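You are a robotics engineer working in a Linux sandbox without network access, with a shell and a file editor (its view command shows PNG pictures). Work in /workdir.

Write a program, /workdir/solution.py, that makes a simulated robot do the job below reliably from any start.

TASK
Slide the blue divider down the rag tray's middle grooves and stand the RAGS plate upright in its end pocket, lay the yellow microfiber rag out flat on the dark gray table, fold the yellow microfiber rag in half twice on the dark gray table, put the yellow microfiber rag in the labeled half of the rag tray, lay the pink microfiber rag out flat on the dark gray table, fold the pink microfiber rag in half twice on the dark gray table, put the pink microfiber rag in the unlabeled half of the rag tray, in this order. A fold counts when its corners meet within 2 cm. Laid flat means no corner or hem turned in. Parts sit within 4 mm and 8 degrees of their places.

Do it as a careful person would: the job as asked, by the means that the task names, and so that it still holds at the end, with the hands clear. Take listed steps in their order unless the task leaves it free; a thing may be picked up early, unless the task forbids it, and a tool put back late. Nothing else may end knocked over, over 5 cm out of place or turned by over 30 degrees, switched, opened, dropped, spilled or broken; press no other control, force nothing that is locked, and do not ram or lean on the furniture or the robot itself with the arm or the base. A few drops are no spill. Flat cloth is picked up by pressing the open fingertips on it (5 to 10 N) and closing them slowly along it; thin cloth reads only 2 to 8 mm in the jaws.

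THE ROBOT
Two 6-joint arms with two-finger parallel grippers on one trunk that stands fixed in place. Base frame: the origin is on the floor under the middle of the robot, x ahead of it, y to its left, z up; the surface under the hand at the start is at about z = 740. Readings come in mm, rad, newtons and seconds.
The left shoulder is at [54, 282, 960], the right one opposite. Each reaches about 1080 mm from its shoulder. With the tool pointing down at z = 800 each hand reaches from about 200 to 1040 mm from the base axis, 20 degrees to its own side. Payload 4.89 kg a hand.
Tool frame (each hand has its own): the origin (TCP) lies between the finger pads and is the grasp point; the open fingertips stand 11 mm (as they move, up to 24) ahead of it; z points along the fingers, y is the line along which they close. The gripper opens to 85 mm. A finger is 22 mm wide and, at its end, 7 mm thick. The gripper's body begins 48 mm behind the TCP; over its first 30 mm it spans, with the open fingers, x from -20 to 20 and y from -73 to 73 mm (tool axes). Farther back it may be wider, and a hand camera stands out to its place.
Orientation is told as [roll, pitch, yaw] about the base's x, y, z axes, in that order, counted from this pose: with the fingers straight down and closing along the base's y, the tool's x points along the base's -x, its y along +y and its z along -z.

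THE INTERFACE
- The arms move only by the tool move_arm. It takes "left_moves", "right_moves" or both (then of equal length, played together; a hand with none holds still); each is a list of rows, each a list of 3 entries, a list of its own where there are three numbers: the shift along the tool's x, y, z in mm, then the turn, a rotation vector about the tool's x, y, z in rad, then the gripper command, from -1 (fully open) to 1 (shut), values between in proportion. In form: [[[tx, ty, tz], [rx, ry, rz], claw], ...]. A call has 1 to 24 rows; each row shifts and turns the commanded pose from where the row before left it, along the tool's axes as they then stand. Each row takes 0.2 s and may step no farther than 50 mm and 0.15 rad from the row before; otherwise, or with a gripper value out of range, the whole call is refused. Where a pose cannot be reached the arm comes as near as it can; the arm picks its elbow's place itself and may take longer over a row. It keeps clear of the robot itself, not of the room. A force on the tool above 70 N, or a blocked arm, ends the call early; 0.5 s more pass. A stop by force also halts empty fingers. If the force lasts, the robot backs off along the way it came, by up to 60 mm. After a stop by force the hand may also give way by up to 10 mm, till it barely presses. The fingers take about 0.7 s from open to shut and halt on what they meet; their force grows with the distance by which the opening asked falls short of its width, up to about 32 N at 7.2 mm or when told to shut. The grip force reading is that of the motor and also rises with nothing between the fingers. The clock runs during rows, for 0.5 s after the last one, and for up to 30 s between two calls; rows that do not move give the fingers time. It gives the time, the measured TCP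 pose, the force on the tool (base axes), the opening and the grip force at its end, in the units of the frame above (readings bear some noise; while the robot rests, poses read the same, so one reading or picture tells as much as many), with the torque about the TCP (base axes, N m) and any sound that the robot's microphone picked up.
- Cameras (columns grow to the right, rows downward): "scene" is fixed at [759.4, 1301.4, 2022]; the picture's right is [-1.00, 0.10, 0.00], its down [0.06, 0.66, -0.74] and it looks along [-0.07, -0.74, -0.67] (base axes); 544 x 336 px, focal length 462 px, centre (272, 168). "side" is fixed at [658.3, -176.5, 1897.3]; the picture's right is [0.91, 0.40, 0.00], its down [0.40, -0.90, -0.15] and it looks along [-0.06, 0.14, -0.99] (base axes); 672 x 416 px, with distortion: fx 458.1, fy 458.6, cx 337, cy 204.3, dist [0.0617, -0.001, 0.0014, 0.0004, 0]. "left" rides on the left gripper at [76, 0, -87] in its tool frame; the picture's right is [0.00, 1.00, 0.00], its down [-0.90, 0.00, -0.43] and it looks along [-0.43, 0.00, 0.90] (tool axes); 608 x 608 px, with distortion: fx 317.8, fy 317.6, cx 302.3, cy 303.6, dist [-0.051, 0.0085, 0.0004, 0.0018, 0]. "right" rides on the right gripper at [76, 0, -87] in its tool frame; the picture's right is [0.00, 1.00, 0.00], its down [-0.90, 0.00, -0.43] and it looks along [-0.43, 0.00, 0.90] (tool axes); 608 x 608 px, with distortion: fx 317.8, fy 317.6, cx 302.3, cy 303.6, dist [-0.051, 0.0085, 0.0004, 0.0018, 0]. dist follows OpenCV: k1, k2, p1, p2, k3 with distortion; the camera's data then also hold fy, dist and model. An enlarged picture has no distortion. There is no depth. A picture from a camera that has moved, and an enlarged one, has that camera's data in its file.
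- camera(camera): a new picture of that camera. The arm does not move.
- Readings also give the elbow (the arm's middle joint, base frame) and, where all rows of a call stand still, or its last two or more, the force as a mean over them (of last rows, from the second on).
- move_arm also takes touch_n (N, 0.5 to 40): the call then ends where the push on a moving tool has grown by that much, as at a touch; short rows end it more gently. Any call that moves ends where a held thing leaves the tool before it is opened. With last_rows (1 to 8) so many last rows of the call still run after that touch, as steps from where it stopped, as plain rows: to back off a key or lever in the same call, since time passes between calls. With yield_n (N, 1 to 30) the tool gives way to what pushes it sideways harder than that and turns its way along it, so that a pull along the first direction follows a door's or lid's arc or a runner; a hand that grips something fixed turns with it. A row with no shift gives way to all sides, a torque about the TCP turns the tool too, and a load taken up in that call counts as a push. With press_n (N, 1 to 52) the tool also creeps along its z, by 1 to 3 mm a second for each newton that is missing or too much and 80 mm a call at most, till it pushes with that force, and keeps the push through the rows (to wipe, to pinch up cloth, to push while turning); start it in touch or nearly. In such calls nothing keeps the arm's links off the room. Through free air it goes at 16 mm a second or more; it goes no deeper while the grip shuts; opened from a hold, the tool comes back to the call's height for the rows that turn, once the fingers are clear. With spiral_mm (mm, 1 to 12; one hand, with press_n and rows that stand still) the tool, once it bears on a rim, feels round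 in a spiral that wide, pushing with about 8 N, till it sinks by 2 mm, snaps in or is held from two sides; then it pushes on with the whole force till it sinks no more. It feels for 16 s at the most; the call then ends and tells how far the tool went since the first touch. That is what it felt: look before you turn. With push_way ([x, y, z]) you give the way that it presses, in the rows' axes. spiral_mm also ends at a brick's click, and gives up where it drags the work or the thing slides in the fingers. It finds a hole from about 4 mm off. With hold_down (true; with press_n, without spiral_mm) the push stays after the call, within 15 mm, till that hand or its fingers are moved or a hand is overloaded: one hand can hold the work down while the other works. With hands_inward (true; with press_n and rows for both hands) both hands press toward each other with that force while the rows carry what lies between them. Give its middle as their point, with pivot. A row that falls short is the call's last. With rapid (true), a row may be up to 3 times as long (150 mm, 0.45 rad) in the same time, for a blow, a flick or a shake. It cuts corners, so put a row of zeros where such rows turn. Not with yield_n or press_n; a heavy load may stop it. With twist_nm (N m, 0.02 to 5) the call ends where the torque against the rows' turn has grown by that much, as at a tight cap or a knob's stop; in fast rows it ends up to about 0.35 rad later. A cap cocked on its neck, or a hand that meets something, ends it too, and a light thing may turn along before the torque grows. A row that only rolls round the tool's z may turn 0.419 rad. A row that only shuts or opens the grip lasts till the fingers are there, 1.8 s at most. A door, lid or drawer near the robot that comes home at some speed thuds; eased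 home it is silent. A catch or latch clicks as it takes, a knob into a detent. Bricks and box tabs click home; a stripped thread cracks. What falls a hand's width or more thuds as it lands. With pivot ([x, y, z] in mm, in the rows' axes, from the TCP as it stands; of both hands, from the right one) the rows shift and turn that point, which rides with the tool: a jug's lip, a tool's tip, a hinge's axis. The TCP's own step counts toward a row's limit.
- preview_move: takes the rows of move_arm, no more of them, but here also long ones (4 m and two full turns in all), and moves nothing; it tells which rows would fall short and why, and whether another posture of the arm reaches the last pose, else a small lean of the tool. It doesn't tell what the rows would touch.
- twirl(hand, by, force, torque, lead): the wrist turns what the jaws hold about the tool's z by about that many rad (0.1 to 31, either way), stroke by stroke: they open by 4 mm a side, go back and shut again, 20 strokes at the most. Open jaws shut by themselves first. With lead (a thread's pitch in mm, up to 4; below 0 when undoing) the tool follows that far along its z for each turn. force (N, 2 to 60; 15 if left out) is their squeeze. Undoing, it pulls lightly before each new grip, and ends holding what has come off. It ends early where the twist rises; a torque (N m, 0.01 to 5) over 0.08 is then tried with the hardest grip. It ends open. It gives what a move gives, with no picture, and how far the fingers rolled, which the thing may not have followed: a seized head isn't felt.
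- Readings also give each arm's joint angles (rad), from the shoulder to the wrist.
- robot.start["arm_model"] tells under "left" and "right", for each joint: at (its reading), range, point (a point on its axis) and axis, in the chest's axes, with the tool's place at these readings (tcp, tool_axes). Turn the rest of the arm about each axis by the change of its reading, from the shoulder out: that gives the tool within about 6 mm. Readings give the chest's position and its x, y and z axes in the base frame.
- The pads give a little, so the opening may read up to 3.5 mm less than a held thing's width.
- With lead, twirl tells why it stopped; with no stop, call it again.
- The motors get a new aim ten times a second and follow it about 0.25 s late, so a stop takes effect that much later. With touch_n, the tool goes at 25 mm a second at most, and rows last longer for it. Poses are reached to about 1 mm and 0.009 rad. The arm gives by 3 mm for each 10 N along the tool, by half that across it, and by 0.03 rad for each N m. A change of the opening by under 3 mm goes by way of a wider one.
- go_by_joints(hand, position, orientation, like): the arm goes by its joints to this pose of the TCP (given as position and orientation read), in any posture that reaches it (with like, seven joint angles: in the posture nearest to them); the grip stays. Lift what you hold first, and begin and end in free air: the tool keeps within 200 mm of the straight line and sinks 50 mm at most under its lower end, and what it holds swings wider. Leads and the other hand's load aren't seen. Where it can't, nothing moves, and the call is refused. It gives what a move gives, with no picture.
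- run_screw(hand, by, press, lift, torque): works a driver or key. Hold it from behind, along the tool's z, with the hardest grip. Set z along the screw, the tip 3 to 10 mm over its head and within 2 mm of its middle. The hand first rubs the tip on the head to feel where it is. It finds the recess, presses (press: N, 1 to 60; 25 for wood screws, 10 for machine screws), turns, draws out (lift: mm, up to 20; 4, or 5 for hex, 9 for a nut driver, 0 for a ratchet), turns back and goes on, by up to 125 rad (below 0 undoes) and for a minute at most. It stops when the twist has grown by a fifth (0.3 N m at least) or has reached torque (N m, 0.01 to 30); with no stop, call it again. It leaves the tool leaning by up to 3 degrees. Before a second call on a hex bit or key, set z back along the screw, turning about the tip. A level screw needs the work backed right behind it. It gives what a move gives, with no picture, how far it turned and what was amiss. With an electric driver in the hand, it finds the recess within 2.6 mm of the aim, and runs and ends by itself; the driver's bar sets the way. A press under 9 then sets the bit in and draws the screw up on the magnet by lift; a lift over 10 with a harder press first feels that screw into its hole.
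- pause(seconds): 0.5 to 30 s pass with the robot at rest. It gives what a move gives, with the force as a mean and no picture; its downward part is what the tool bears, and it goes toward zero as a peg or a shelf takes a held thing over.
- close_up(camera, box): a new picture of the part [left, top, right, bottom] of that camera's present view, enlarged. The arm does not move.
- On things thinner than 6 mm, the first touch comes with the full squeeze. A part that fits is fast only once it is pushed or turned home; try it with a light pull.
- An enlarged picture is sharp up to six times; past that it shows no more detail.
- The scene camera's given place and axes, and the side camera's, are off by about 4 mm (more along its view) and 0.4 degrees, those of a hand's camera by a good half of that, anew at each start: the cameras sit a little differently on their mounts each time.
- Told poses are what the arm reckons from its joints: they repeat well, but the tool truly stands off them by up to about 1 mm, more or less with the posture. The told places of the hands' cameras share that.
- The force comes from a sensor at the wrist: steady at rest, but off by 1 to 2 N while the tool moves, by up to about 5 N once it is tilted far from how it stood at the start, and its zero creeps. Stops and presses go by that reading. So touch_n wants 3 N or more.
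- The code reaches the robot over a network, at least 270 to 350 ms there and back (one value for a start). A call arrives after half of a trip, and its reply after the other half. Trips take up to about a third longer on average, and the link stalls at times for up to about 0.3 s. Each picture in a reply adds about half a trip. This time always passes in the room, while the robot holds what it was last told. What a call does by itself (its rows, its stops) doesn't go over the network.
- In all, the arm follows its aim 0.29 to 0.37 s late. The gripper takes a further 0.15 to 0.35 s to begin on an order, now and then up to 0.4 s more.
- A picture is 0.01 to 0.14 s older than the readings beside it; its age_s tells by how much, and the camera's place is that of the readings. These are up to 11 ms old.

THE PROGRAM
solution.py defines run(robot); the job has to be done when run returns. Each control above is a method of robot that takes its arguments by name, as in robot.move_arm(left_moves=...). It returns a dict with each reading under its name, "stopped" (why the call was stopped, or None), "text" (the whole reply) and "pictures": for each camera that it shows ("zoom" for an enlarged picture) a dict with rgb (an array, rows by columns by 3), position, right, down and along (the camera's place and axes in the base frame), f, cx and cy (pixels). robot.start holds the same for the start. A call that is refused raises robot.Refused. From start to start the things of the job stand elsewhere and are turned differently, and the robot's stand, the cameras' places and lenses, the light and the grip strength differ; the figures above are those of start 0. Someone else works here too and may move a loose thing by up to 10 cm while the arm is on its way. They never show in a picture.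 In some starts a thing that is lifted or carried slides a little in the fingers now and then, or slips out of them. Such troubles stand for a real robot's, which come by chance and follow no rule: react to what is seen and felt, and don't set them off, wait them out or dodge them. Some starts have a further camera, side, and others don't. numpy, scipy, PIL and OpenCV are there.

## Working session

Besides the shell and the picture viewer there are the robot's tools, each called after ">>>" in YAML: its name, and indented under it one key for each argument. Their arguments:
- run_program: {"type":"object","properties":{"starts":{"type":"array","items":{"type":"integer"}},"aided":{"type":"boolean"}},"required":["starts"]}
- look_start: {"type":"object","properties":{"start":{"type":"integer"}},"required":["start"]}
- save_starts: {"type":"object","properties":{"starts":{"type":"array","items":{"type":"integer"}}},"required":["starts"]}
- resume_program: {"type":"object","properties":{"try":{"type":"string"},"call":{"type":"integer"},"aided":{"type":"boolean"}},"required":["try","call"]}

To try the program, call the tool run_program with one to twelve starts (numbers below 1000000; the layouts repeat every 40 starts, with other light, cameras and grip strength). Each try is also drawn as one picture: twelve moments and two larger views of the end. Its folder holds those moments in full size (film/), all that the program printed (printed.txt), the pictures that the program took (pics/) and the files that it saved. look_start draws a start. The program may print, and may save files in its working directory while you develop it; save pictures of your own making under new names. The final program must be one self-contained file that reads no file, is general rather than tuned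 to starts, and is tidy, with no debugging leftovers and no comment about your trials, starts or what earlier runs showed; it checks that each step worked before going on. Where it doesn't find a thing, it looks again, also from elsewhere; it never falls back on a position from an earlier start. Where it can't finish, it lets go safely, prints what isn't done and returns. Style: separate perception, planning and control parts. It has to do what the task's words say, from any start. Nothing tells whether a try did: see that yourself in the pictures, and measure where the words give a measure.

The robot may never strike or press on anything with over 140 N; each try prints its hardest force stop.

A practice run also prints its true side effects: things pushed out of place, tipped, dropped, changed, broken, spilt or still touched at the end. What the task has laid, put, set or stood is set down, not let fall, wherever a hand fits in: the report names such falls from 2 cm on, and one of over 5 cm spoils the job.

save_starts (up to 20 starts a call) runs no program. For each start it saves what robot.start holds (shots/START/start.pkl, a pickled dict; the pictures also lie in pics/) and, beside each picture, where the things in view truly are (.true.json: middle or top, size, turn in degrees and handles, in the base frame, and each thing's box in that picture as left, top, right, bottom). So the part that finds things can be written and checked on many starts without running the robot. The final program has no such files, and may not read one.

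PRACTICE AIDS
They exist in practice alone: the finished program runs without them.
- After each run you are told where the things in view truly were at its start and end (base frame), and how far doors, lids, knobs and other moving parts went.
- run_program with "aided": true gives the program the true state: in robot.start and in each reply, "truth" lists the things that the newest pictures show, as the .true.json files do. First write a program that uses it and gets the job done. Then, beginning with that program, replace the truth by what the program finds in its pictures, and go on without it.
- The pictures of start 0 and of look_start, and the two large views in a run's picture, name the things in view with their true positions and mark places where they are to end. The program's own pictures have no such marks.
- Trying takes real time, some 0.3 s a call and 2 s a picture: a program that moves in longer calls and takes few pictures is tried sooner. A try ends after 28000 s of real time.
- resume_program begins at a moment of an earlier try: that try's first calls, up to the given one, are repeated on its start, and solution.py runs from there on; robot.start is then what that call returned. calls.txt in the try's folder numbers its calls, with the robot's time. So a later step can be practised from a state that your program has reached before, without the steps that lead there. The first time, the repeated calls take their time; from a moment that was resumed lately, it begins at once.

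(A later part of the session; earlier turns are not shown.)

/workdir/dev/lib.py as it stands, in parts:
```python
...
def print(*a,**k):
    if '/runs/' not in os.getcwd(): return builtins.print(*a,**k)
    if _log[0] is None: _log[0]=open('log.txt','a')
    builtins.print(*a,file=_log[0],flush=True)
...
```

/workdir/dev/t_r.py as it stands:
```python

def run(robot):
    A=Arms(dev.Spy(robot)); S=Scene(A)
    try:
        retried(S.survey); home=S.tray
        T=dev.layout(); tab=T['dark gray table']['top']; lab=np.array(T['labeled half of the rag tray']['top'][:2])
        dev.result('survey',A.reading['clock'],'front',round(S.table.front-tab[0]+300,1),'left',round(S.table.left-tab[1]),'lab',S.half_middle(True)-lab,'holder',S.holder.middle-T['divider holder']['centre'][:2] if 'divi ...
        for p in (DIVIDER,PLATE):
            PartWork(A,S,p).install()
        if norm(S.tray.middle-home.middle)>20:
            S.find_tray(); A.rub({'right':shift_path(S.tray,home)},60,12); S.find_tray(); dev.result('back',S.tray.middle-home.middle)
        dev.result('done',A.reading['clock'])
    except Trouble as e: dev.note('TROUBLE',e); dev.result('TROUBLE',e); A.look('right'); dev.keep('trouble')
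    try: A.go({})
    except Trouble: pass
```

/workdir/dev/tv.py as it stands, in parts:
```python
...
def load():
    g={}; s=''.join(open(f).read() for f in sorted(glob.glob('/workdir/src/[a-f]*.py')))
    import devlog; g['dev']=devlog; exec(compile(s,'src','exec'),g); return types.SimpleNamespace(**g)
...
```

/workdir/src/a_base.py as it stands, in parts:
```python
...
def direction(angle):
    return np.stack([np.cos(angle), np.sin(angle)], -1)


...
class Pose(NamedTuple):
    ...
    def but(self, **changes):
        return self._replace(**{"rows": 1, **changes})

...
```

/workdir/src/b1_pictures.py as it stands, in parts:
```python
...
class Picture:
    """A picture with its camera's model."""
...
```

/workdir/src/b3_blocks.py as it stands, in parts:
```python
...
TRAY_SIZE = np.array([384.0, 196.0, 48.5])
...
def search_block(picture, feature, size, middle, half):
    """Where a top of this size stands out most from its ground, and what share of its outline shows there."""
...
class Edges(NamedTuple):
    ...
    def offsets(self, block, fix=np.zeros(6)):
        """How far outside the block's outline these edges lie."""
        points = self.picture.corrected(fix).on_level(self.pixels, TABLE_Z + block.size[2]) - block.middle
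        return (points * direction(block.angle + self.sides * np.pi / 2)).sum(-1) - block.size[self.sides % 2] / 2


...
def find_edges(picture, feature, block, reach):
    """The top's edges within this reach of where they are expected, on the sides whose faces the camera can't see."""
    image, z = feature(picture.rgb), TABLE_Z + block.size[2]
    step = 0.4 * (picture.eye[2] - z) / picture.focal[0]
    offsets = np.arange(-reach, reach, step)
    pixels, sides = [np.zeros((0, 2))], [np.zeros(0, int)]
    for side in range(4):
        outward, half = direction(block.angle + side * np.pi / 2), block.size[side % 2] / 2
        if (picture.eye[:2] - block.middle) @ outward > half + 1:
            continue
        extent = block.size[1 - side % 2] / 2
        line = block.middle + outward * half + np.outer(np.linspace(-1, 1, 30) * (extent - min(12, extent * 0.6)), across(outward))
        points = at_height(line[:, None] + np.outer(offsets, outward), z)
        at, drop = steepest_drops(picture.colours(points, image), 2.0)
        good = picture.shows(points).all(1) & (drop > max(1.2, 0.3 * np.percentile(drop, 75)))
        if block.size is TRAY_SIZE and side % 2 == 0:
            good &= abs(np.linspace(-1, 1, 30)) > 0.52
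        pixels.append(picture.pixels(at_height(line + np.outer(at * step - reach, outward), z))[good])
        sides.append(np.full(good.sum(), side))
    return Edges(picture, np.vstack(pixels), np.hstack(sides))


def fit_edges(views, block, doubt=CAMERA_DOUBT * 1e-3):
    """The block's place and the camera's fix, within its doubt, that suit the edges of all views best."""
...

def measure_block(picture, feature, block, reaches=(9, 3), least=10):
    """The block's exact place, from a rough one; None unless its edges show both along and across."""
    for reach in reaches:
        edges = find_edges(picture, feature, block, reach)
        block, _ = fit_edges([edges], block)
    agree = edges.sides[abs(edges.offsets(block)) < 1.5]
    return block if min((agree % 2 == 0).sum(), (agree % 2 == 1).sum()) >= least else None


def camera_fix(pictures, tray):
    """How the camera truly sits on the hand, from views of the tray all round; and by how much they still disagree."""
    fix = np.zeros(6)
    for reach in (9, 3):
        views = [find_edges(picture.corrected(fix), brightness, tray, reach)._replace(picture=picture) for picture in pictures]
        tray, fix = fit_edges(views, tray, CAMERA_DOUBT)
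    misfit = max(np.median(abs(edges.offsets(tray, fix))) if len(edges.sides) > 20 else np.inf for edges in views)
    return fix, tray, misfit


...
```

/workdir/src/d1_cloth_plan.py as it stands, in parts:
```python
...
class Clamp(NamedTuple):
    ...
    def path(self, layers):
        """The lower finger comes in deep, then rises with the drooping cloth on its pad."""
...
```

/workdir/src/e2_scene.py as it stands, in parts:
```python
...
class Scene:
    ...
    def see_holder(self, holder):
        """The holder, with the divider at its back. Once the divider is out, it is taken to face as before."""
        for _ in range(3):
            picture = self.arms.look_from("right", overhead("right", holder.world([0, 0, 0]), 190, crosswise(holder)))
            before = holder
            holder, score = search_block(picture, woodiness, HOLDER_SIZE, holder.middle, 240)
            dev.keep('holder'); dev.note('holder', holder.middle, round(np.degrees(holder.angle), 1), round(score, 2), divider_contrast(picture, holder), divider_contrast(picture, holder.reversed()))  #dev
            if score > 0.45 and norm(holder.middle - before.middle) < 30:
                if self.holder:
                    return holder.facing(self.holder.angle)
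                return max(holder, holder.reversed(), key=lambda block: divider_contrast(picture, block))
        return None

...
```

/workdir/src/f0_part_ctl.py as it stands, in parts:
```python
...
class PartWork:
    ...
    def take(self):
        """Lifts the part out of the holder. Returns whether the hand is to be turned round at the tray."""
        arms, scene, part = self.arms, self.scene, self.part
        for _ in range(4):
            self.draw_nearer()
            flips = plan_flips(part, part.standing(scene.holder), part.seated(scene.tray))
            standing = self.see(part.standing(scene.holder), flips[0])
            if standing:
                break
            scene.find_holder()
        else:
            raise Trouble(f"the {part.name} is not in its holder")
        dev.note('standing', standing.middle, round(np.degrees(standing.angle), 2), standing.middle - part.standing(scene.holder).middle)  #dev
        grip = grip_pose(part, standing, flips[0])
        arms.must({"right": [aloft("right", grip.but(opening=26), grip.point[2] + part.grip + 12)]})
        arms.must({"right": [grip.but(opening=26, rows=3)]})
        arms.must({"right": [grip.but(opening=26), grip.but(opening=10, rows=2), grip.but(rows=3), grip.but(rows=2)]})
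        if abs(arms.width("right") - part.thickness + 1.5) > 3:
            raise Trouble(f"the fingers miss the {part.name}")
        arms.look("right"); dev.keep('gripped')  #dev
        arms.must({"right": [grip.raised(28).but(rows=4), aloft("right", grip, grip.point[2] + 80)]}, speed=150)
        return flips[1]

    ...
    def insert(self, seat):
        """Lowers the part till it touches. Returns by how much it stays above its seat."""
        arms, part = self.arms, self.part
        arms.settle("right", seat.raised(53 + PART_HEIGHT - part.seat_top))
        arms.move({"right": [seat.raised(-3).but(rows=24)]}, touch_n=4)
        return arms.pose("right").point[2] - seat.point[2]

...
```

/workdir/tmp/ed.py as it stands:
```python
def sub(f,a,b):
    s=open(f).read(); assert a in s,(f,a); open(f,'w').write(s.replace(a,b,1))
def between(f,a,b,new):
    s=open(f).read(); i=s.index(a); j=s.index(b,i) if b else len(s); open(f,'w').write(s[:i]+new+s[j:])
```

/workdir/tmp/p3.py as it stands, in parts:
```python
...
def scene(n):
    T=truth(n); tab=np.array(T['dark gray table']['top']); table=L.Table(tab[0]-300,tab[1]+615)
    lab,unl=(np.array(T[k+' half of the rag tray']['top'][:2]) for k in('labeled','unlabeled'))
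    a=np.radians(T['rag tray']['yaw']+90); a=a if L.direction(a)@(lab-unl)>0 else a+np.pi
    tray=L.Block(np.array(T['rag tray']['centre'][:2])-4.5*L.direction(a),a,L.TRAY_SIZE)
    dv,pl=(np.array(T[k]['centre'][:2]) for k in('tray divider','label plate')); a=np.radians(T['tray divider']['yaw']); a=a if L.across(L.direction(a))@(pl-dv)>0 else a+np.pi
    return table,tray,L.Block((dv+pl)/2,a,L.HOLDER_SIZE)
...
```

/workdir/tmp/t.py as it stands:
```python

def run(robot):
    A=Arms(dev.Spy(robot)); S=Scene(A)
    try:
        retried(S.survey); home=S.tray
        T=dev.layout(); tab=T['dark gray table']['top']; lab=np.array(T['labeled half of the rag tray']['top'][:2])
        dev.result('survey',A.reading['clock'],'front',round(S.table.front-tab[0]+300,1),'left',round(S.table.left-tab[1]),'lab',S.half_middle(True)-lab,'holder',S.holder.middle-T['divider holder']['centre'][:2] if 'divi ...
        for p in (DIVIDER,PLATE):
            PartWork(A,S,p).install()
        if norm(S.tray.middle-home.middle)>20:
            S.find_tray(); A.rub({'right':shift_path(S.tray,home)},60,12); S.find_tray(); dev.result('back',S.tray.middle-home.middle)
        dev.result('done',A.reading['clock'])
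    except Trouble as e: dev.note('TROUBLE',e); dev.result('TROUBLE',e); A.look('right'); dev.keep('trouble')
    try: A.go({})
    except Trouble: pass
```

View /workdir/v/a.png

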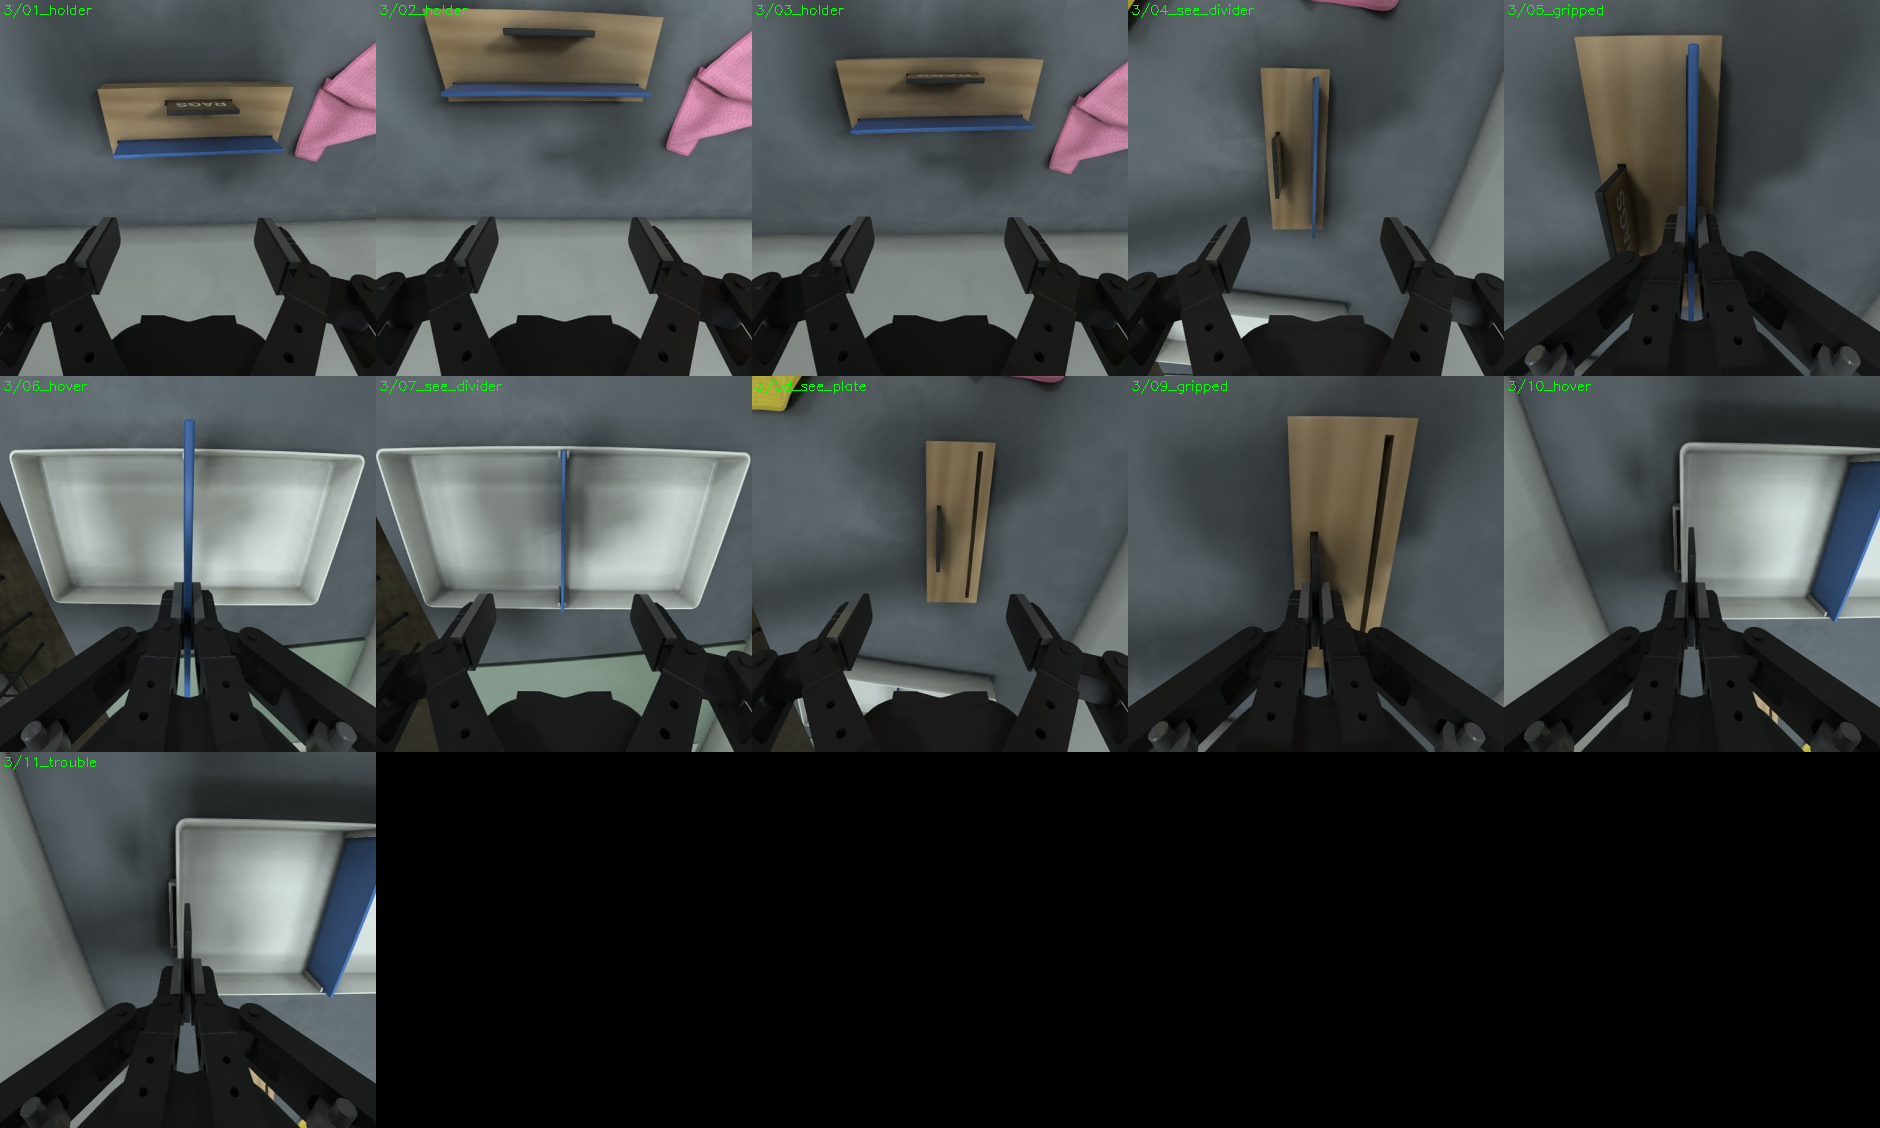

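```bash
cd /workdir/tmp; cat > p4.py <<'E'
from p3 import *
for n,f in((3,'10_hover'),(17,'08_hover')):
    p,t=pickle.load(open(f'/workdir/runs/038_start{n}/{f}.pkl','rb')); P=L.Picture(p); _,tray,_=scene(n)
    tray=tray._replace(middle=np.array(t['rag tray']['centre'][:2])-4.5*L.direction(tray.angle))
    b,s=L.search_block(P,L.brightness,L.TRAY_SIZE,tray.middle,322); print(b.middle-tray.middle,b.angle,tray.angle,s)
    for r in (9,3):
        e=L.find_edges(P,L.brightness,tray,r); print([(k,e.offsets(tray)[e.sides==k].round(1)) for k in range(4)]); tray,_=L.fit_edges([e],tray)
E
python3 p4.py
```

```text
[3. 3.] 2.984375 6.161012259539984 0.4366565
[(0, array([-0.5, -0.4, -0.3, -0.2, -0.1, -0. ,  0. ])), (1, array([-3.7, -2.5, -0.8, -0.6, -0.6, -0.6, -0.5, -0.3, -0.1,  0.1,  0.2,  0. ,  0.2,  0.5,  0.4,  0.4,  0.6])), (2, array([], dtype=float64)), (3, array([-0.8, -0.7, -0.6, -0.4, -0.3, -0.1,  0.1,  0.1,  0.3,  0.5,  0.6,  0.7,  0.9,  1. ]))]
[(0, array([-0.1, -0. , -0. , -0. , -0. ,  0.1,  0.2])), (1, array([-2.7, -0.2, -0.1, -0.2, -0.2, -0.2, -0.1, -0. ,  0. ,  0.1, -0.2, -0.2,  0. , -0.2, -0.3, -0.1, -0.1])), (2, array([], dtype=float64)), (3, array([-0.6, -0.5, -0.5, -0.5, -0.4, -0.4, -0.2, -0.3, -0.2, -0.1, -0.1, -0.1,  0. ,  0.1]))]
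[ 3. -3.] 2.84375 5.951572749300664 0.35748827
[(0, array([8.2, 0.8, 1. , 1. , 1. , 1.1, 1.1, 1.1])), (1, array([1.7, 1.7, 1.8, 1.7, 1.9, 1.9, 2. , 2.1, 2.2, 2.3, 2.4, 2.5, 2.6, 2.7])), (2, array([], dtype=float64)), (3, array([ 2.8,  2.8,  2.9,  3.1,  3.1,  3.1,  3.2,  3.2,  3.2,  3.3,  3.2,  3.3,  3.3,  3.3,  3.4, -1.5,  2.5]))]
[(0, array([-0.6, -0.4, -0.2, -0. ,  0.2,  0.4,  0.6])), (1, array([-0.5, -0.1,  0.2,  0.5,  1. ,  1.2,  1.7,  2. ,  2.3,  2.5,  2.7])), (2, array([], dtype=float64)), (3, array([-1. , -0.5, -0.3,  0.3,  0.9,  1.1,  1.5,  1.9,  2. ,  2.2,  2.3,  2.4,  2.5,  2.6]))]
```

```bash
cd /workdir; cat > tmp/e1.py <<'E'
import sys; sys.path.insert(0,'/workdir/tmp')
from ed import *
b3='/workdir/src/b3_blocks.py'
sub(b3,'''    pixels, sides = [np.zeros((0, 2))], [np.zeros(0, int)]
''','''    shares = np.linspace(-1, 1, 50)
    pixels, sides = [np.zeros((0, 2))], [np.zeros(0, int)]
''')
sub(b3,'np.outer(np.linspace(-1, 1, 30) * (extent','np.outer(shares * (extent')
sub(b3,'''        if block.size is TRAY_SIZE and side % 2 == 0:
            good &= abs(np.linspace(-1, 1, 30)) > 0.52
''','''        if block.size is TRAY_SIZE and side % 2 == 0 and reach > 4:
            good &= abs(shares) > 0.48
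''')
sub(b3,'if len(edges.sides) > 20','if len(edges.sides) > 30')
sub(b3,'least=10','least=12')
sub('/workdir/src/e2_scene.py','score > 0.45 and','score > 0.38 and')
sub('/workdir/src/f0_part_ctl.py','[grip.but(opening=26), grip.but(opening=10, rows=2), grip.but(rows=3), grip.but(rows=2)]','[grip.but(opening=10), grip.but(rows=2)]')
E
python3 tmp/e1.py; cat dev/t_r.py > tmp/t.py; python3 build.py tmp/t.py; : > tmp/results.txt
```

```text
1625 lines
```

>>> run_program:
  starts: [0,1,2,4,5,6,7,8,9,10,12,17]
  aided: true

```text
start 0: the program ran to its end; ended at 106 s after 55 calls; force stops 0; side effects: none; picture: runs/039_start0/film.png
truly, at the start (base frame, mm): rag tray middle [617.0, -273.0, 765.0], turned -9.0 degrees; tray divider middle [838.0, 7.0, 775.0], turned -99.0 degrees; label plate middle [794.0, 13.0, 775.0], turned -99.0 degrees; yellow microfiber rag middle [556.0, 321.0, 761.0], its own corners [[596.0, 382.0, 741.0], [510.0, 313.0, 748.0], [464.0, 215.0, 741.0], [642.0, 342.0, 744.0]], 31% lying open; dark gray table top [700.0, -5.0, 740.0], turned -90.0 degrees; labeled half of the rag tray top [602.0, -363.0, 743.0], turned -9.0 degrees; pink microfiber rag middle [807.0, 263.0, 764.0], its own corners [[825.0, 380.0, 741.0], [810.0, 277.0, 741.0], [911.0, 203.0, 761.0], [759.0, 257.0, 741.0]], 27% lying open; unlabeled half of the rag tray top [634.0, -174.0, 743.0], turned -9.0 degrees; divider holder middle [816.0, 10.0, 754.0], turned -99.0 degrees
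truly, at the end (base frame, mm): rag tray middle [619.0, -274.0, 765.0], turned -9.0 degrees; tray divider middle [620.0, -270.0, 773.0], turned 171.0 degrees; label plate middle [588.0, -463.0, 781.0], turned -9.0 degrees; yellow microfiber rag middle [556.0, 321.0, 761.0], its own corners [[596.0, 382.0, 741.0], [510.0, 313.0, 748.0], [464.0, 215.0, 741.0], [642.0, 342.0, 744.0]], 31% lying open; dark gray table top [700.0, -5.0, 740.0], turned -90.0 degrees; labeled half of the rag tray top [604.0, -364.0, 743.0], turned -9.0 degrees; pink microfiber rag middle [807.0, 263.0, 764.0], its own corners [[825.0, 380.0, 741.0], [810.0, 277.0, 741.0], [911.0, 203.0, 761.0], [759.0, 257.0, 741.0]], 27% lying open; unlabeled half of the rag tray top [635.0, -175.0, 743.0], turned -9.0 degrees

start 1: the program ran to its end; ended at 80 s after 45 calls; force stops 0; side effects: none; picture: runs/039_start1/film.png
truly, at the start (base frame, mm): rag tray middle [753.0, -412.0, 765.0], turned -83.0 degrees; tray divider middle [877.0, -129.0, 775.0], turned -71.0 degrees; label plate middle [836.0, -143.0, 775.0], turned -71.0 degrees; yellow microfiber rag middle [533.0, 157.0, 759.0], its own corners [[533.0, 233.0, 741.0], [498.0, 135.0, 743.0], [546.0, 9.0, 741.0], [589.0, 225.0, 743.0]], 30% lying open; dark gray table top [700.0, -105.0, 740.0], turned -90.0 degrees; labeled half of the rag tray top [662.0, -423.0, 743.0], turned -83.0 degrees; pink microfiber rag middle [757.0, 266.0, 761.0], its own corners [[822.0, 342.0, 741.0], [768.0, 272.0, 741.0], [840.0, 173.0, 741.0], [665.0, 192.0, 745.0]], 26% lying open; unlabeled half of the rag tray top [853.0, -400.0, 743.0], turned -83.0 degrees
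truly, at the end (base frame, mm): rag tray middle [753.0, -412.0, 765.0], turned -83.0 degrees; tray divider middle [758.0, -411.0, 773.0], turned -83.0 degrees; label plate middle [528.0, -304.0, 742.0], turned 78.0 degrees; yellow microfiber rag middle [533.0, 157.0, 759.0], its own corners [[533.0, 233.0, 741.0], [498.0, 135.0, 743.0], [546.0, 9.0, 741.0], [589.0, 225.0, 743.0]], 30% lying open; dark gray table top [700.0, -105.0, 740.0], turned -90.0 degrees; labeled half of the rag tray top [662.0, -423.0, 743.0], turned -83.0 degrees; pink microfiber rag middle [757.0, 266.0, 761.0], its own corners [[822.0, 342.0, 741.0], [768.0, 272.0, 741.0], [840.0, 173.0, 741.0], [665.0, 192.0, 745.0]], 26% lying open; unlabeled half of the rag tray top [853.0, -400.0, 743.0], turned -83.0 degrees

start 2: the program ran to its end; ended at 155 s after 77 calls; force stops 0; side effects: none; picture: runs/039_start2/film.png
truly, at the start (base frame, mm): rag tray middle [715.0, -385.0, 765.0], turned -33.0 degrees; tray divider middle [869.0, -21.0, 775.0], turned -83.0 degrees; label plate middle [825.0, -26.0, 775.0], turned -83.0 degrees; yellow microfiber rag middle [539.0, 327.0, 760.0], its own corners [[536.0, 416.0, 741.0], [493.0, 324.0, 741.0], [516.0, 176.0, 741.0], [589.0, 387.0, 742.0]], 30% lying open; dark gray table top [700.0, -5.0, 740.0], turned -90.0 degrees; labeled half of the rag tray top [665.0, -462.0, 743.0], turned -33.0 degrees; pink microfiber rag middle [835.0, 343.0, 762.0], its own corners [[784.0, 451.0, 741.0], [821.0, 342.0, 741.0], [956.0, 310.0, 745.0], [775.0, 317.0, 741.0]], 24% lying open; unlabeled half of the rag tray top [769.0, -300.0, 743.0], turned -33.0 degrees
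truly, at the end (base frame, mm): rag tray middle [715.0, -385.0, 765.0], turned -33.0 degrees; tray divider middle [869.0, -21.0, 775.0], turned -83.0 degrees; label plate middle [825.0, -26.0, 775.0], turned -83.0 degrees; yellow microfiber rag middle [539.0, 327.0, 760.0], its own corners [[536.0, 416.0, 741.0], [493.0, 324.0, 741.0], [516.0, 176.0, 741.0], [589.0, 387.0, 742.0]], 30% lying open; dark gray table top [700.0, -5.0, 740.0], turned -90.0 degrees; labeled half of the rag tray top [665.0, -462.0, 743.0], turned -33.0 degrees; pink microfiber rag middle [835.0, 343.0, 762.0], its own corners [[784.0, 451.0, 741.0], [821.0, 342.0, 741.0], [956.0, 310.0, 745.0], [775.0, 317.0, 741.0]], 24% lying open; unlabeled half of the rag tray top [769.0, -300.0, 743.0], turned -33.0 degrees

start 4: the program ran to its end; ended at 97 s after 51 calls; force stops 0; side effects: none; picture: runs/039_start4/film.png
truly, at the start (base frame, mm): rag tray middle [746.0, -334.0, 765.0], turned 108.0 degrees; tray divider middle [850.0, -38.0, 775.0], turned -55.0 degrees; label plate middle [814.0, -63.0, 775.0], turned -55.0 degrees; yellow microfiber rag middle [589.0, 303.0, 757.0], its own corners [[563.0, 397.0, 741.0], [544.0, 294.0, 741.0], [637.0, 156.0, 741.0], [626.0, 370.0, 743.0]], 33% lying open; dark gray table top [750.0, -5.0, 740.0], turned -90.0 degrees; labeled half of the rag tray top [833.0, -306.0, 743.0], turned 108.0 degrees; pink microfiber rag middle [841.0, 272.0, 763.0], its own corners [[866.0, 374.0, 741.0], [850.0, 279.0, 741.0], [960.0, 200.0, 741.0], [782.0, 244.0, 741.0]], 29% lying open; unlabeled half of the rag tray top [651.0, -366.0, 743.0], turned 108.0 degrees; divider holder middle [832.0, -50.0, 754.0], turned -55.0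 degrees
truly, at the end (base frame, mm): rag tray middle [746.0, -334.0, 765.0], turned 108.0 degrees; tray divider middle [743.0, -336.0, 773.0], turned -72.0 degrees; label plate middle [926.0, -273.0, 781.0], turned 108.0 degrees; yellow microfiber rag middle [589.0, 303.0, 757.0], its own corners [[563.0, 397.0, 741.0], [544.0, 294.0, 741.0], [637.0, 156.0, 741.0], [626.0, 370.0, 743.0]], 33% lying open; dark gray table top [750.0, -5.0, 740.0], turned -90.0 degrees; labeled half of the rag tray top [833.0, -305.0, 743.0], turned 108.0 degrees; pink microfiber rag middle [841.0, 272.0, 763.0], its own corners [[866.0, 374.0, 741.0], [850.0, 279.0, 741.0], [960.0, 200.0, 741.0], [782.0, 244.0, 741.0]], 29% lying open; unlabeled half of the rag tray top [651.0, -366.0, 743.0], turned 108.0 degrees

start 5: the program ran to its end; ended at 100 s after 51 calls; force stops 0; side effects: none; picture: runs/039_start5/film.png
truly, at the start (base frame, mm): rag tray middle [577.0, -434.0, 765.0], turned -10.0 degrees; tray divider middle [821.0, -219.0, 775.0], turned -91.0 degrees; label plate middle [777.0, -218.0, 775.0], turned -91.0 degrees; yellow microfiber rag middle [505.0, 171.0, 756.0], its own corners [[546.0, 241.0, 741.0], [463.0, 176.0, 763.0], [439.0, 50.0, 743.0], [585.0, 208.0, 742.0]], 29% lying open; dark gray table top [700.0, -155.0, 740.0], turned -90.0 degrees; labeled half of the rag tray top [562.0, -524.0, 743.0], turned -10.0 degrees; pink microfiber rag middle [788.0, 116.0, 763.0], its own corners [[846.0, 201.0, 741.0], [790.0, 142.0, 741.0], [868.0, 11.0, 754.0], [722.0, 134.0, 741.0]], 30% lying open; unlabeled half of the rag tray top [594.0, -335.0, 743.0], turned -10.0 degrees; divider holder middle [799.0, -219.0, 754.0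], turned -91.0 degrees
truly, at the end (base frame, mm): rag tray middle [578.0, -434.0, 765.0], turned -10.0 degrees; tray divider middle [579.0, -429.0, 773.0], turned -10.0 degrees; label plate middle [478.0, -707.0, 742.0], turned -142.0 degrees; yellow microfiber rag middle [505.0, 171.0, 756.0], its own corners [[546.0, 241.0, 741.0], [463.0, 176.0, 763.0], [439.0, 50.0, 743.0], [585.0, 208.0, 742.0]], 29% lying open; dark gray table top [700.0, -155.0, 740.0], turned -90.0 degrees; labeled half of the rag tray top [562.0, -524.0, 743.0], turned -10.0 degrees; pink microfiber rag middle [788.0, 116.0, 763.0], its own corners [[846.0, 201.0, 741.0], [790.0, 142.0, 741.0], [868.0, 11.0, 754.0], [722.0, 134.0, 741.0]], 30% lying open; unlabeled half of the rag tray top [595.0, -335.0, 743.0], turned -10.0 degrees

start 6: the program ran to its end; ended at 46 s after 28 calls; force stops 0; side effects: none; picture: runs/039_start6/film.png
truly, at the start (base frame, mm): rag tray middle [792.0, -442.0, 765.0], turned -18.0 degrees; tray divider middle [850.0, -96.0, 775.0], turned -122.0 degrees; label plate middle [813.0, -73.0, 775.0], turned -122.0 degrees; yellow microfiber rag middle [725.0, 274.0, 767.0], its own corners [[769.0, 344.0, 741.0], [685.0, 264.0, 746.0], [668.0, 153.0, 741.0], [768.0, 310.0, 741.0]], 26% lying open; dark gray table top [850.0, -55.0, 740.0], turned -90.0 degrees; labeled half of the rag tray top [764.0, -529.0, 743.0], turned -18.0 degrees; pink microfiber rag middle [923.0, 236.0, 764.0], its own corners [[948.0, 333.0, 741.0], [936.0, 232.0, 741.0], [1002.0, 152.0, 741.0], [837.0, 180.0, 743.0]], 23% lying open; unlabeled half of the rag tray top [822.0, -346.0, 743.0], turned -18.0 degrees; divider holder middle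 [832.0, -84.0, 754.0], turned -122.0 degrees
truly, at the end (base frame, mm): rag tray middle [792.0, -442.0, 765.0], turned -18.0 degrees; tray divider middle [814.0, -343.0, 746.0], turned -152.0 degrees; label plate middle [813.0, -72.0, 775.0], turned -122.0 degrees; yellow microfiber rag middle [725.0, 274.0, 767.0], its own corners [[769.0, 344.0, 741.0], [685.0, 264.0, 746.0], [668.0, 153.0, 741.0], [768.0, 310.0, 741.0]], 26% lying open; dark gray table top [850.0, -55.0, 740.0], turned -90.0 degrees; labeled half of the rag tray top [764.0, -529.0, 743.0], turned -18.0 degrees; pink microfiber rag middle [923.0, 236.0, 764.0], its own corners [[948.0, 333.0, 741.0], [936.0, 232.0, 741.0], [1002.0, 152.0, 741.0], [837.0, 180.0, 743.0]], 23% lying open; unlabeled half of the rag tray top [822.0, -346.0, 743.0], turned -18.0 degrees

start 7: the program ran to its end; ended at 114 s after 69 calls; force stops 0; side effects: none; picture: runs/039_start7/film.png
truly, at the start (base frame, mm): rag tray middle [670.0, -326.0, 765.0], turned -56.0 degrees; tray divider middle [763.0, -8.0, 775.0], turned -95.0 degrees; label plate middle [720.0, -4.0, 775.0], turned -95.0 degrees; yellow microfiber rag middle [534.0, 355.0, 759.0], its own corners [[542.0, 440.0, 741.0], [491.0, 356.0, 741.0], [503.0, 211.0, 741.0], [614.0, 416.0, 743.0]], 32% lying open; dark gray table top [650.0, 45.0, 740.0], turned -90.0 degrees; labeled half of the rag tray top [594.0, -377.0, 743.0], turned -56.0 degrees; pink microfiber rag middle [739.0, 392.0, 760.0], its own corners [[748.0, 521.0, 741.0], [730.0, 417.0, 741.0], [839.0, 326.0, 767.0], [669.0, 376.0, 741.0]], 28% lying open; unlabeled half of the rag tray top [753.0, -270.0, 743.0], turned -56.0 degrees; divider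 holder middle [741.0, -6.0, 754.0], turned -95.0 degrees
truly, at the end (base frame, mm): rag tray middle [666.0, -324.0, 765.0], turned -56.0 degrees; tray divider middle [625.0, -356.0, 746.0], turned -93.0 degrees; label plate middle [719.0, -4.0, 775.0], turned -95.0 degrees; yellow microfiber rag middle [534.0, 355.0, 759.0], its own corners [[542.0, 440.0, 741.0], [491.0, 356.0, 741.0], [503.0, 211.0, 741.0], [614.0, 416.0, 743.0]], 32% lying open; dark gray table top [650.0, 45.0, 740.0], turned -90.0 degrees; labeled half of the rag tray top [590.0, -375.0, 743.0], turned -56.0 degrees; pink microfiber rag middle [739.0, 392.0, 760.0], its own corners [[748.0, 521.0, 741.0], [730.0, 417.0, 741.0], [839.0, 326.0, 767.0], [669.0, 376.0, 741.0]], 28% lying open; unlabeled half of the rag tray top [749.0, -268.0, 743.0], turned -56.0 degrees

start 8: the program ran to its end; ended at 77 s after 45 calls; force stops 0; side effects: rag label on the floor; picture: runs/039_start8/film.png
truly, at the start (base frame, mm): rag tray middle [769.0, -401.0, 765.0], turned -98.0 degrees; tray divider middle [829.0, -33.0, 775.0], turned -110.0 degrees; label plate middle [787.0, -18.0, 775.0], turned -110.0 degrees; yellow microfiber rag middle [686.0, 245.0, 761.0], its own corners [[711.0, 330.0, 741.0], [652.0, 240.0, 747.0], [613.0, 119.0, 741.0], [762.0, 282.0, 742.0]], 30% lying open; dark gray table top [800.0, -55.0, 740.0], turned -90.0 degrees; labeled half of the rag tray top [679.0, -389.0, 743.0], turned -98.0 degrees; pink microfiber rag middle [926.0, 251.0, 761.0], its own corners [[928.0, 360.0, 741.0], [925.0, 275.0, 741.0], [1038.0, 178.0, 741.0], [832.0, 189.0, 743.0]], 28% lying open; unlabeled half of the rag tray top [869.0, -415.0, 743.0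], turned -98.0 degrees
truly, at the end (base frame, mm): rag tray middle [770.0, -401.0, 765.0], turned -98.0 degrees; tray divider middle [775.0, -401.0, 773.0], turned -98.0 degrees; label plate middle [386.0, -364.0, 8.0], turned 98.0 degrees; yellow microfiber rag middle [686.0, 245.0, 761.0], its own corners [[711.0, 330.0, 741.0], [652.0, 240.0, 747.0], [613.0, 119.0, 741.0], [762.0, 282.0, 742.0]], 30% lying open; dark gray table top [800.0, -55.0, 740.0], turned -90.0 degrees; labeled half of the rag tray top [679.0, -389.0, 743.0], turned -98.0 degrees; pink microfiber rag middle [926.0, 251.0, 761.0], its own corners [[928.0, 360.0, 741.0], [925.0, 275.0, 741.0], [1038.0, 178.0, 741.0], [832.0, 189.0, 743.0]], 28% lying open; unlabeled half of the rag tray top [869.0, -415.0, 743.0], turned -98.0 degrees

start 9: the program ran to its end; ended at 120 s after 69 calls; force stops 0; side effects: none; picture: runs/039_start9/film.png
truly, at the start (base frame, mm): rag tray middle [669.0, -468.0, 765.0], turned -10.0 degrees; tray divider middle [738.0, -119.0, 775.0], turned -75.0 degrees; label plate middle [695.0, -131.0, 775.0], turned -75.0 degrees; yellow microfiber rag middle [529.0, 298.0, 756.0], its own corners [[520.0, 374.0, 741.0], [487.0, 282.0, 741.0], [580.0, 147.0, 741.0], [563.0, 379.0, 742.0]], 33% lying open; dark gray table top [650.0, -55.0, 740.0], turned -90.0 degrees; labeled half of the rag tray top [654.0, -558.0, 743.0], turned -10.0 degrees; pink microfiber rag middle [746.0, 198.0, 762.0], its own corners [[785.0, 298.0, 741.0], [743.0, 197.0, 741.0], [828.0, 130.0, 741.0], [640.0, 183.0, 743.0]], 26% lying open; unlabeled half of the rag tray top [685.0, -369.0, 743.0], turned -10.0 degrees; divider holder middle [717.0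, -125.0, 754.0], turned -75.0 degrees
truly, at the end (base frame, mm): rag tray middle [670.0, -468.0, 765.0], turned -9.0 degrees; tray divider middle [670.0, -464.0, 773.0], turned -10.0 degrees; label plate middle [695.0, -131.0, 775.0], turned -75.0 degrees; yellow microfiber rag middle [529.0, 298.0, 756.0], its own corners [[520.0, 374.0, 741.0], [487.0, 282.0, 741.0], [580.0, 147.0, 741.0], [563.0, 379.0, 742.0]], 33% lying open; dark gray table top [650.0, -55.0, 740.0], turned -90.0 degrees; labeled half of the rag tray top [655.0, -559.0, 743.0], turned -9.0 degrees; pink microfiber rag middle [746.0, 198.0, 762.0], its own corners [[785.0, 298.0, 741.0], [743.0, 197.0, 741.0], [828.0, 130.0, 741.0], [640.0, 183.0, 743.0]], 26% lying open; unlabeled half of the rag tray top [686.0, -369.0, 743.0], turned -9.0 degrees

start 10: the program ran to its end; ended at 110 s after 76 calls; force stops 0; side effects: none; picture: runs/039_start10/film.png
truly, at the start (base frame, mm): rag tray middle [723.0, -376.0, 765.0], turned 5.0 degrees; tray divider middle [957.0, -251.0, 775.0], turned -114.0 degrees; label plate middle [917.0, -233.0, 775.0], turned -114.0 degrees; yellow microfiber rag middle [704.0, 215.0, 760.0], its own corners [[717.0, 301.0, 741.0], [674.0, 205.0, 741.0], [678.0, 98.0, 754.0], [763.0, 289.0, 741.0]], 29% lying open; dark gray table top [850.0, -105.0, 740.0], turned -90.0 degrees; labeled half of the rag tray top [731.0, -467.0, 743.0], turned 5.0 degrees; pink microfiber rag middle [927.0, 273.0, 761.0], its own corners [[877.0, 375.0, 741.0], [915.0, 268.0, 741.0], [1039.0, 235.0, 741.0], [862.0, 240.0, 741.0]], 25% lying open; unlabeled half of the rag tray top [714.0, -276.0, 743.0], turned 5.0 degrees; divider holder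 middle [937.0, -242.0, 754.0], turned -114.0 degrees
truly, at the end (base frame, mm): rag tray middle [722.0, -378.0, 765.0], turned 5.0 degrees; tray divider middle [721.0, -397.0, 769.0], turned -170.0 degrees; label plate middle [901.0, -234.0, 775.0], turned -114.0 degrees; yellow microfiber rag middle [704.0, 215.0, 760.0], its own corners [[717.0, 301.0, 741.0], [674.0, 205.0, 741.0], [678.0, 98.0, 754.0], [763.0, 289.0, 741.0]], 29% lying open; dark gray table top [850.0, -105.0, 740.0], turned -90.0 degrees; labeled half of the rag tray top [730.0, -469.0, 743.0], turned 5.0 degrees; pink microfiber rag middle [927.0, 273.0, 761.0], its own corners [[877.0, 375.0, 741.0], [915.0, 268.0, 741.0], [1039.0, 235.0, 741.0], [862.0, 240.0, 741.0]], 25% lying open; unlabeled half of the rag tray top [712.0, -278.0, 743.0], turned 5.0 degrees

start 12: the program ran to its end; ended at 112 s after 58 calls; force stops 0; side effects: none; picture: runs/039_start12/film.png
truly, at the start (base frame, mm): rag tray middle [688.0, -290.0, 765.0], turned -54.0 degrees; tray divider middle [855.0, 38.0, 775.0], turned -82.0 degrees; label plate middle [811.0, 32.0, 775.0], turned -82.0 degrees; yellow microfiber rag middle [515.0, 381.0, 762.0], its own corners [[512.0, 457.0, 741.0], [490.0, 357.0, 755.0], [522.0, 236.0, 741.0], [558.0, 439.0, 743.0]], 28% lying open; dark gray table top [700.0, 45.0, 740.0], turned -90.0 degrees; labeled half of the rag tray top [614.0, -344.0, 743.0], turned -54.0 degrees; pink microfiber rag middle [710.0, 380.0, 760.0], its own corners [[725.0, 474.0, 741.0], [704.0, 380.0, 741.0], [792.0, 286.0, 765.0], [623.0, 348.0, 742.0]], 25% lying open; unlabeled half of the rag tray top [769.0, -231.0, 743.0], turned -54.0 degrees
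truly, at the end (base frame, mm): rag tray middle [688.0, -291.0, 765.0], turned -54.0 degrees; tray divider middle [692.0, -289.0, 773.0], turned -54.0 degrees; label plate middle [534.0, -404.0, 781.0], turned -54.0 degrees; yellow microfiber rag middle [515.0, 381.0, 762.0], its own corners [[512.0, 457.0, 741.0], [490.0, 357.0, 755.0], [522.0, 236.0, 741.0], [558.0, 439.0, 743.0]], 28% lying open; dark gray table top [700.0, 45.0, 740.0], turned -90.0 degrees; labeled half of the rag tray top [614.0, -345.0, 743.0], turned -54.0 degrees; pink microfiber rag middle [710.0, 380.0, 760.0], its own corners [[725.0, 474.0, 741.0], [704.0, 380.0, 741.0], [792.0, 286.0, 765.0], [623.0, 348.0, 742.0]], 25% lying open; unlabeled half of the rag tray top [769.0, -231.0, 743.0], turned -54.0 degrees

start 17: the program ran to its end; ended at 182 s after 95 calls; force stops 0; side effects: none; picture: runs/039_start17/film.png
truly, at the start (base frame, mm): rag tray middle [833.0, -533.0, 765.0], turned 71.0 degrees; tray divider middle [867.0, -131.0, 775.0], turned -119.0 degrees; label plate middle [828.0, -109.0, 775.0], turned -119.0 degrees; yellow microfiber rag middle [621.0, 168.0, 762.0], its own corners [[655.0, 238.0, 741.0], [584.0, 154.0, 748.0], [567.0, 27.0, 741.0], [687.0, 211.0, 742.0]], 28% lying open; dark gray table top [800.0, -155.0, 740.0], turned -90.0 degrees; labeled half of the rag tray top [920.0, -564.0, 743.0], turned 71.0 degrees; pink microfiber rag middle [867.0, 219.0, 761.0], its own corners [[884.0, 325.0, 741.0], [902.0, 228.0, 741.0], [973.0, 164.0, 741.0], [786.0, 169.0, 741.0]], 26% lying open; unlabeled half of the rag tray top [739.0, -500.0, 743.0], turned 71.0 degrees; divider holder middle [847.0, -120.0, 754.0],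 turned -119.0 degrees
truly, at the end (base frame, mm): rag tray middle [751.0, -523.0, 765.0], turned 70.0 degrees; tray divider middle [748.0, -521.0, 773.0], turned -110.0 degrees; label plate middle [827.0, -579.0, 746.0], turned 160.0 degrees; yellow microfiber rag middle [621.0, 168.0, 762.0], its own corners [[655.0, 238.0, 741.0], [584.0, 154.0, 748.0], [567.0, 27.0, 741.0], [687.0, 211.0, 742.0]], 28% lying open; dark gray table top [800.0, -155.0, 740.0], turned -90.0 degrees; labeled half of the rag tray top [837.0, -555.0, 743.0], turned 70.0 degrees; pink microfiber rag middle [867.0, 219.0, 761.0], its own corners [[884.0, 325.0, 741.0], [902.0, 228.0, 741.0], [973.0, 164.0, 741.0], [786.0, 169.0, 741.0]], 26% lying open; unlabeled half of the rag tray top [657.0, -488.0, 743.0], turned 70.0 degrees
```

```bash
cd /workdir; sort -s -k1,1 tmp/results.txt | sed 's/039_start//' | awk '{k=$1; $1=""; if(k!=p){printf "\n%s:",k; p=k}; printf "%s;",$0}' | cut -c1-520; echo; for n in 1 6 8; do grep -vE "^TOP" runs/039_start$n/log.txt | tail -5 | cut -c1-260; done; grep -E "RETRY|search|fix|edge|pocket" runs/039_start2/log.txt | cut -c1-150 | head -20
```

```text
 survey 38.6 front 1.2 left 627 lab [0.5 0.4] holder [2.2 0.3]; divider (0, 0) short 0.2; divider seen [ 1.6 -1.2]; plate (0, 0) short 1.1; plate seen None; done 103.3;
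1: survey 25.5 front 0.9 left 618 lab [1.1 0.4] holder; divider (0, 0) short 1.0; divider seen [0.6 0.1]; TROUBLE the tray is not in view;
10: survey 26.0 front 1.9 left 611 lab [1.5 0.6] holder [-1.1 0.8]; divider (0, 0) short 44.3; divider (0, 0) short 47.4; divider (1.2, 0) short 45.3; divider (-1.2, 0) short 44.2; divider (0, 1.2) short 43.1; divider (0, -1.2) short 43.0; TROUBLE the divider doesn't go in;
12: survey 26.3 front 0.6 left 612 lab [-0. 0.3] holder; divider (0, 0) short 1.2; divider seen [ 0.5 -0.4]; plate (0, 0) short 1.7; plate seen [ 1.3 -0.4]; done 109.1;
17: survey 26.5 front 1.3 left 613 lab [0.1 1.7] holder [2.3 1.7]; divider (0, 0) short 1.1; divider seen [0.4 0.5]; plate (0, 0) short 5.3; plate (0, 0) short 7.0; plate (1.2, 0) short 6.8; plate (-1.2, 0) short 7.4; plate (0, 1.2) short 7.0; plate (0, -1.2) short 7.6; TROUBLE the plate doesn't go in;
2: TROUBLE a thing is not to be found on the table;
4: survey 25.4 front 0.5 left 617 lab [-1. 1.1] holder [-0.5 1.8]; divider (0, 0) short 1.3; divider seen [ 0.8 -0.7]; plate (0, 0) short 1.2; plate seen None; done 93.4;
5: survey 26.9 front -0.0 left 610 lab [0.4 2.1] holder [3. 2.3]; divider (0, 0) short 1.2; divider seen [1.2 0.6]; TROUBLE the tray doesn't keep still;
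6: survey 26.8 front 0.0 left 616 lab [0.1 1. ] holder [ 0. -0.5]; TROUBLE stopped in row 12 (right hand): the held thing left the tool; the commanded pose is now the measured one;
7: survey 25.5 front 0.2 left 623 lab [0. 1.] holder [-0.8 -0.6]; divider (0, 0) short 10.2; divider (0, 0) short 19.3; divider (1.2, 0) short 19.5; divider (-1.2, 0) short 19.3; divider (0, 1.2) short 23.4; divider (0, -1.2) short 22.4; TROUBLE the divider doesn't go in;
8: survey 26.2 front 1.5 left 614 lab [ 1.5 -0.4] holder; divider (0, 0) short 0.4; divider seen [0.4 0.5]; TROUBLE the tray is not in view;
9: survey 26.3 front 1.3 left 614 lab [-0.6 0.3] holder [0.3 0.2]; divider (0, 0) short 4.9; divider (0, 0) short 4.3; divider (1.2, 0) short 10.1; divider (-1.2, 0) short 9.9; divider (0, 1.2) short 9.8; divider (0, -1.2) short 37.2; TROUBLE the divider doesn't go in;

[72.7 #41] take:1340 n=6 r [837, -141, 894] F[-0.5, 0.1, -0.6] w4.5
[75.9 #42] aim:1350 n=11 l [480, 430, 1000] F[-1.1, 0.8, -0.3] w85.1 r [578, -433, 899] F[0.3, 0.5, 0.6] w4.5
tray None
TROUBLE the tray is not in view
[80.3 #45] run:1624 n=7 l [480, 430, 1000] F[-0.3, 0.6, -0.1] w85.1 r [481, -430, 1001] F[0.9, 0.1, 0.0] w84.8
[37.1 #23] take:1336 n=3 r [849, -96, 801] F[1.0, -0.5, 0.8] w4.0
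[39.7 #25] take:1340 n=6 r [850, -97, 880] F[0.7, -0.1, 0.1] w4.0
[43.2 #26] aim:1350 n=12 l [480, 430, 1000] F[0.2, -0.7, 0.2] w85.2 r [792, -438, 932] F[0.0, -0.3, 0.9] w0.0 stopped in row 12 (right hand): the held thing left the tool; the commanded pose is now the measured one
TROUBLE stopped in row 12 (right hand): the held thing left the tool; the commanded pose is now the measured one
[45.8 #28] run:1624 n=6 l [480, 430, 1000] F[-0.1, -0.7, 0.6] w85.2 r [480, -430, 1000] F[0.7, 0.2, 0.7] w85.2
[68.7 #41] take:1340 n=6 r [788, -19, 894] F[-0.1, -0.1, -0.6] w4.3
[72.2 #42] aim:1350 n=12 l [480, 430, 1000] F[0.0, 0.2, 0.2] w85.0 r [596, -378, 899] F[0.3, 0.6, -0.2] w4.3
tray None
TROUBLE the tray is not in view
[76.8 #45] run:1624 n=7 l [480, 430, 1000] F[0.3, -0.1, 0.0] w85.0 r [480, -430, 1000] F[0.5, 0.4, -0.2] w85.0 heard: thud
search [384.  196.   48.5] [ 711.6 -382.6] 0.89
search [384.  196.   48.5] [ 714.6 -382.6] 0.95
search [384.  196.   48.5] [ 717.6 -376.6] 0.56
search [384.  196.   48.5] [624.6 481.4] 0.31
search [384.  196.   48.5] [ 717.6 -382.6] 0.84
search [384.  196.   48.5] [768.6 481.4] 0.34
search [384.  196.   48.5] [ 726.6 -361.6] 0.51
RETRY survey a thing is not to be found on the table
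search [384.  196.   48.5] [ 714.6 -381.7] 0.94
search [384.  196.   48.5] [ 714.6 -381.7] 0.95
search [384.  196.   48.5] [ 717.6 -378.7] 0.57
search [384.  196.   48.5] [684.6 482.3] 0.31
search [384.  196.   48.5] [ 714.6 -384.7] 0.83
search [384.  196.   48.5] [768.6 482.3] 0.32
search [384.  196.   48.5] [ 702.6 -396.7] 0.51
RETRY survey a thing is not to be found on the table
search [384.  196.   48.5] [ 713.7 -380.2] 0.85
search [384.  196.   48.5] [ 713.7 -383.2] 0.95
search [384.  196.   48.5] [ 716.7 -380.2] 0.57
search [384.  196.   48.5] [623.7 480.8] 0.31
```

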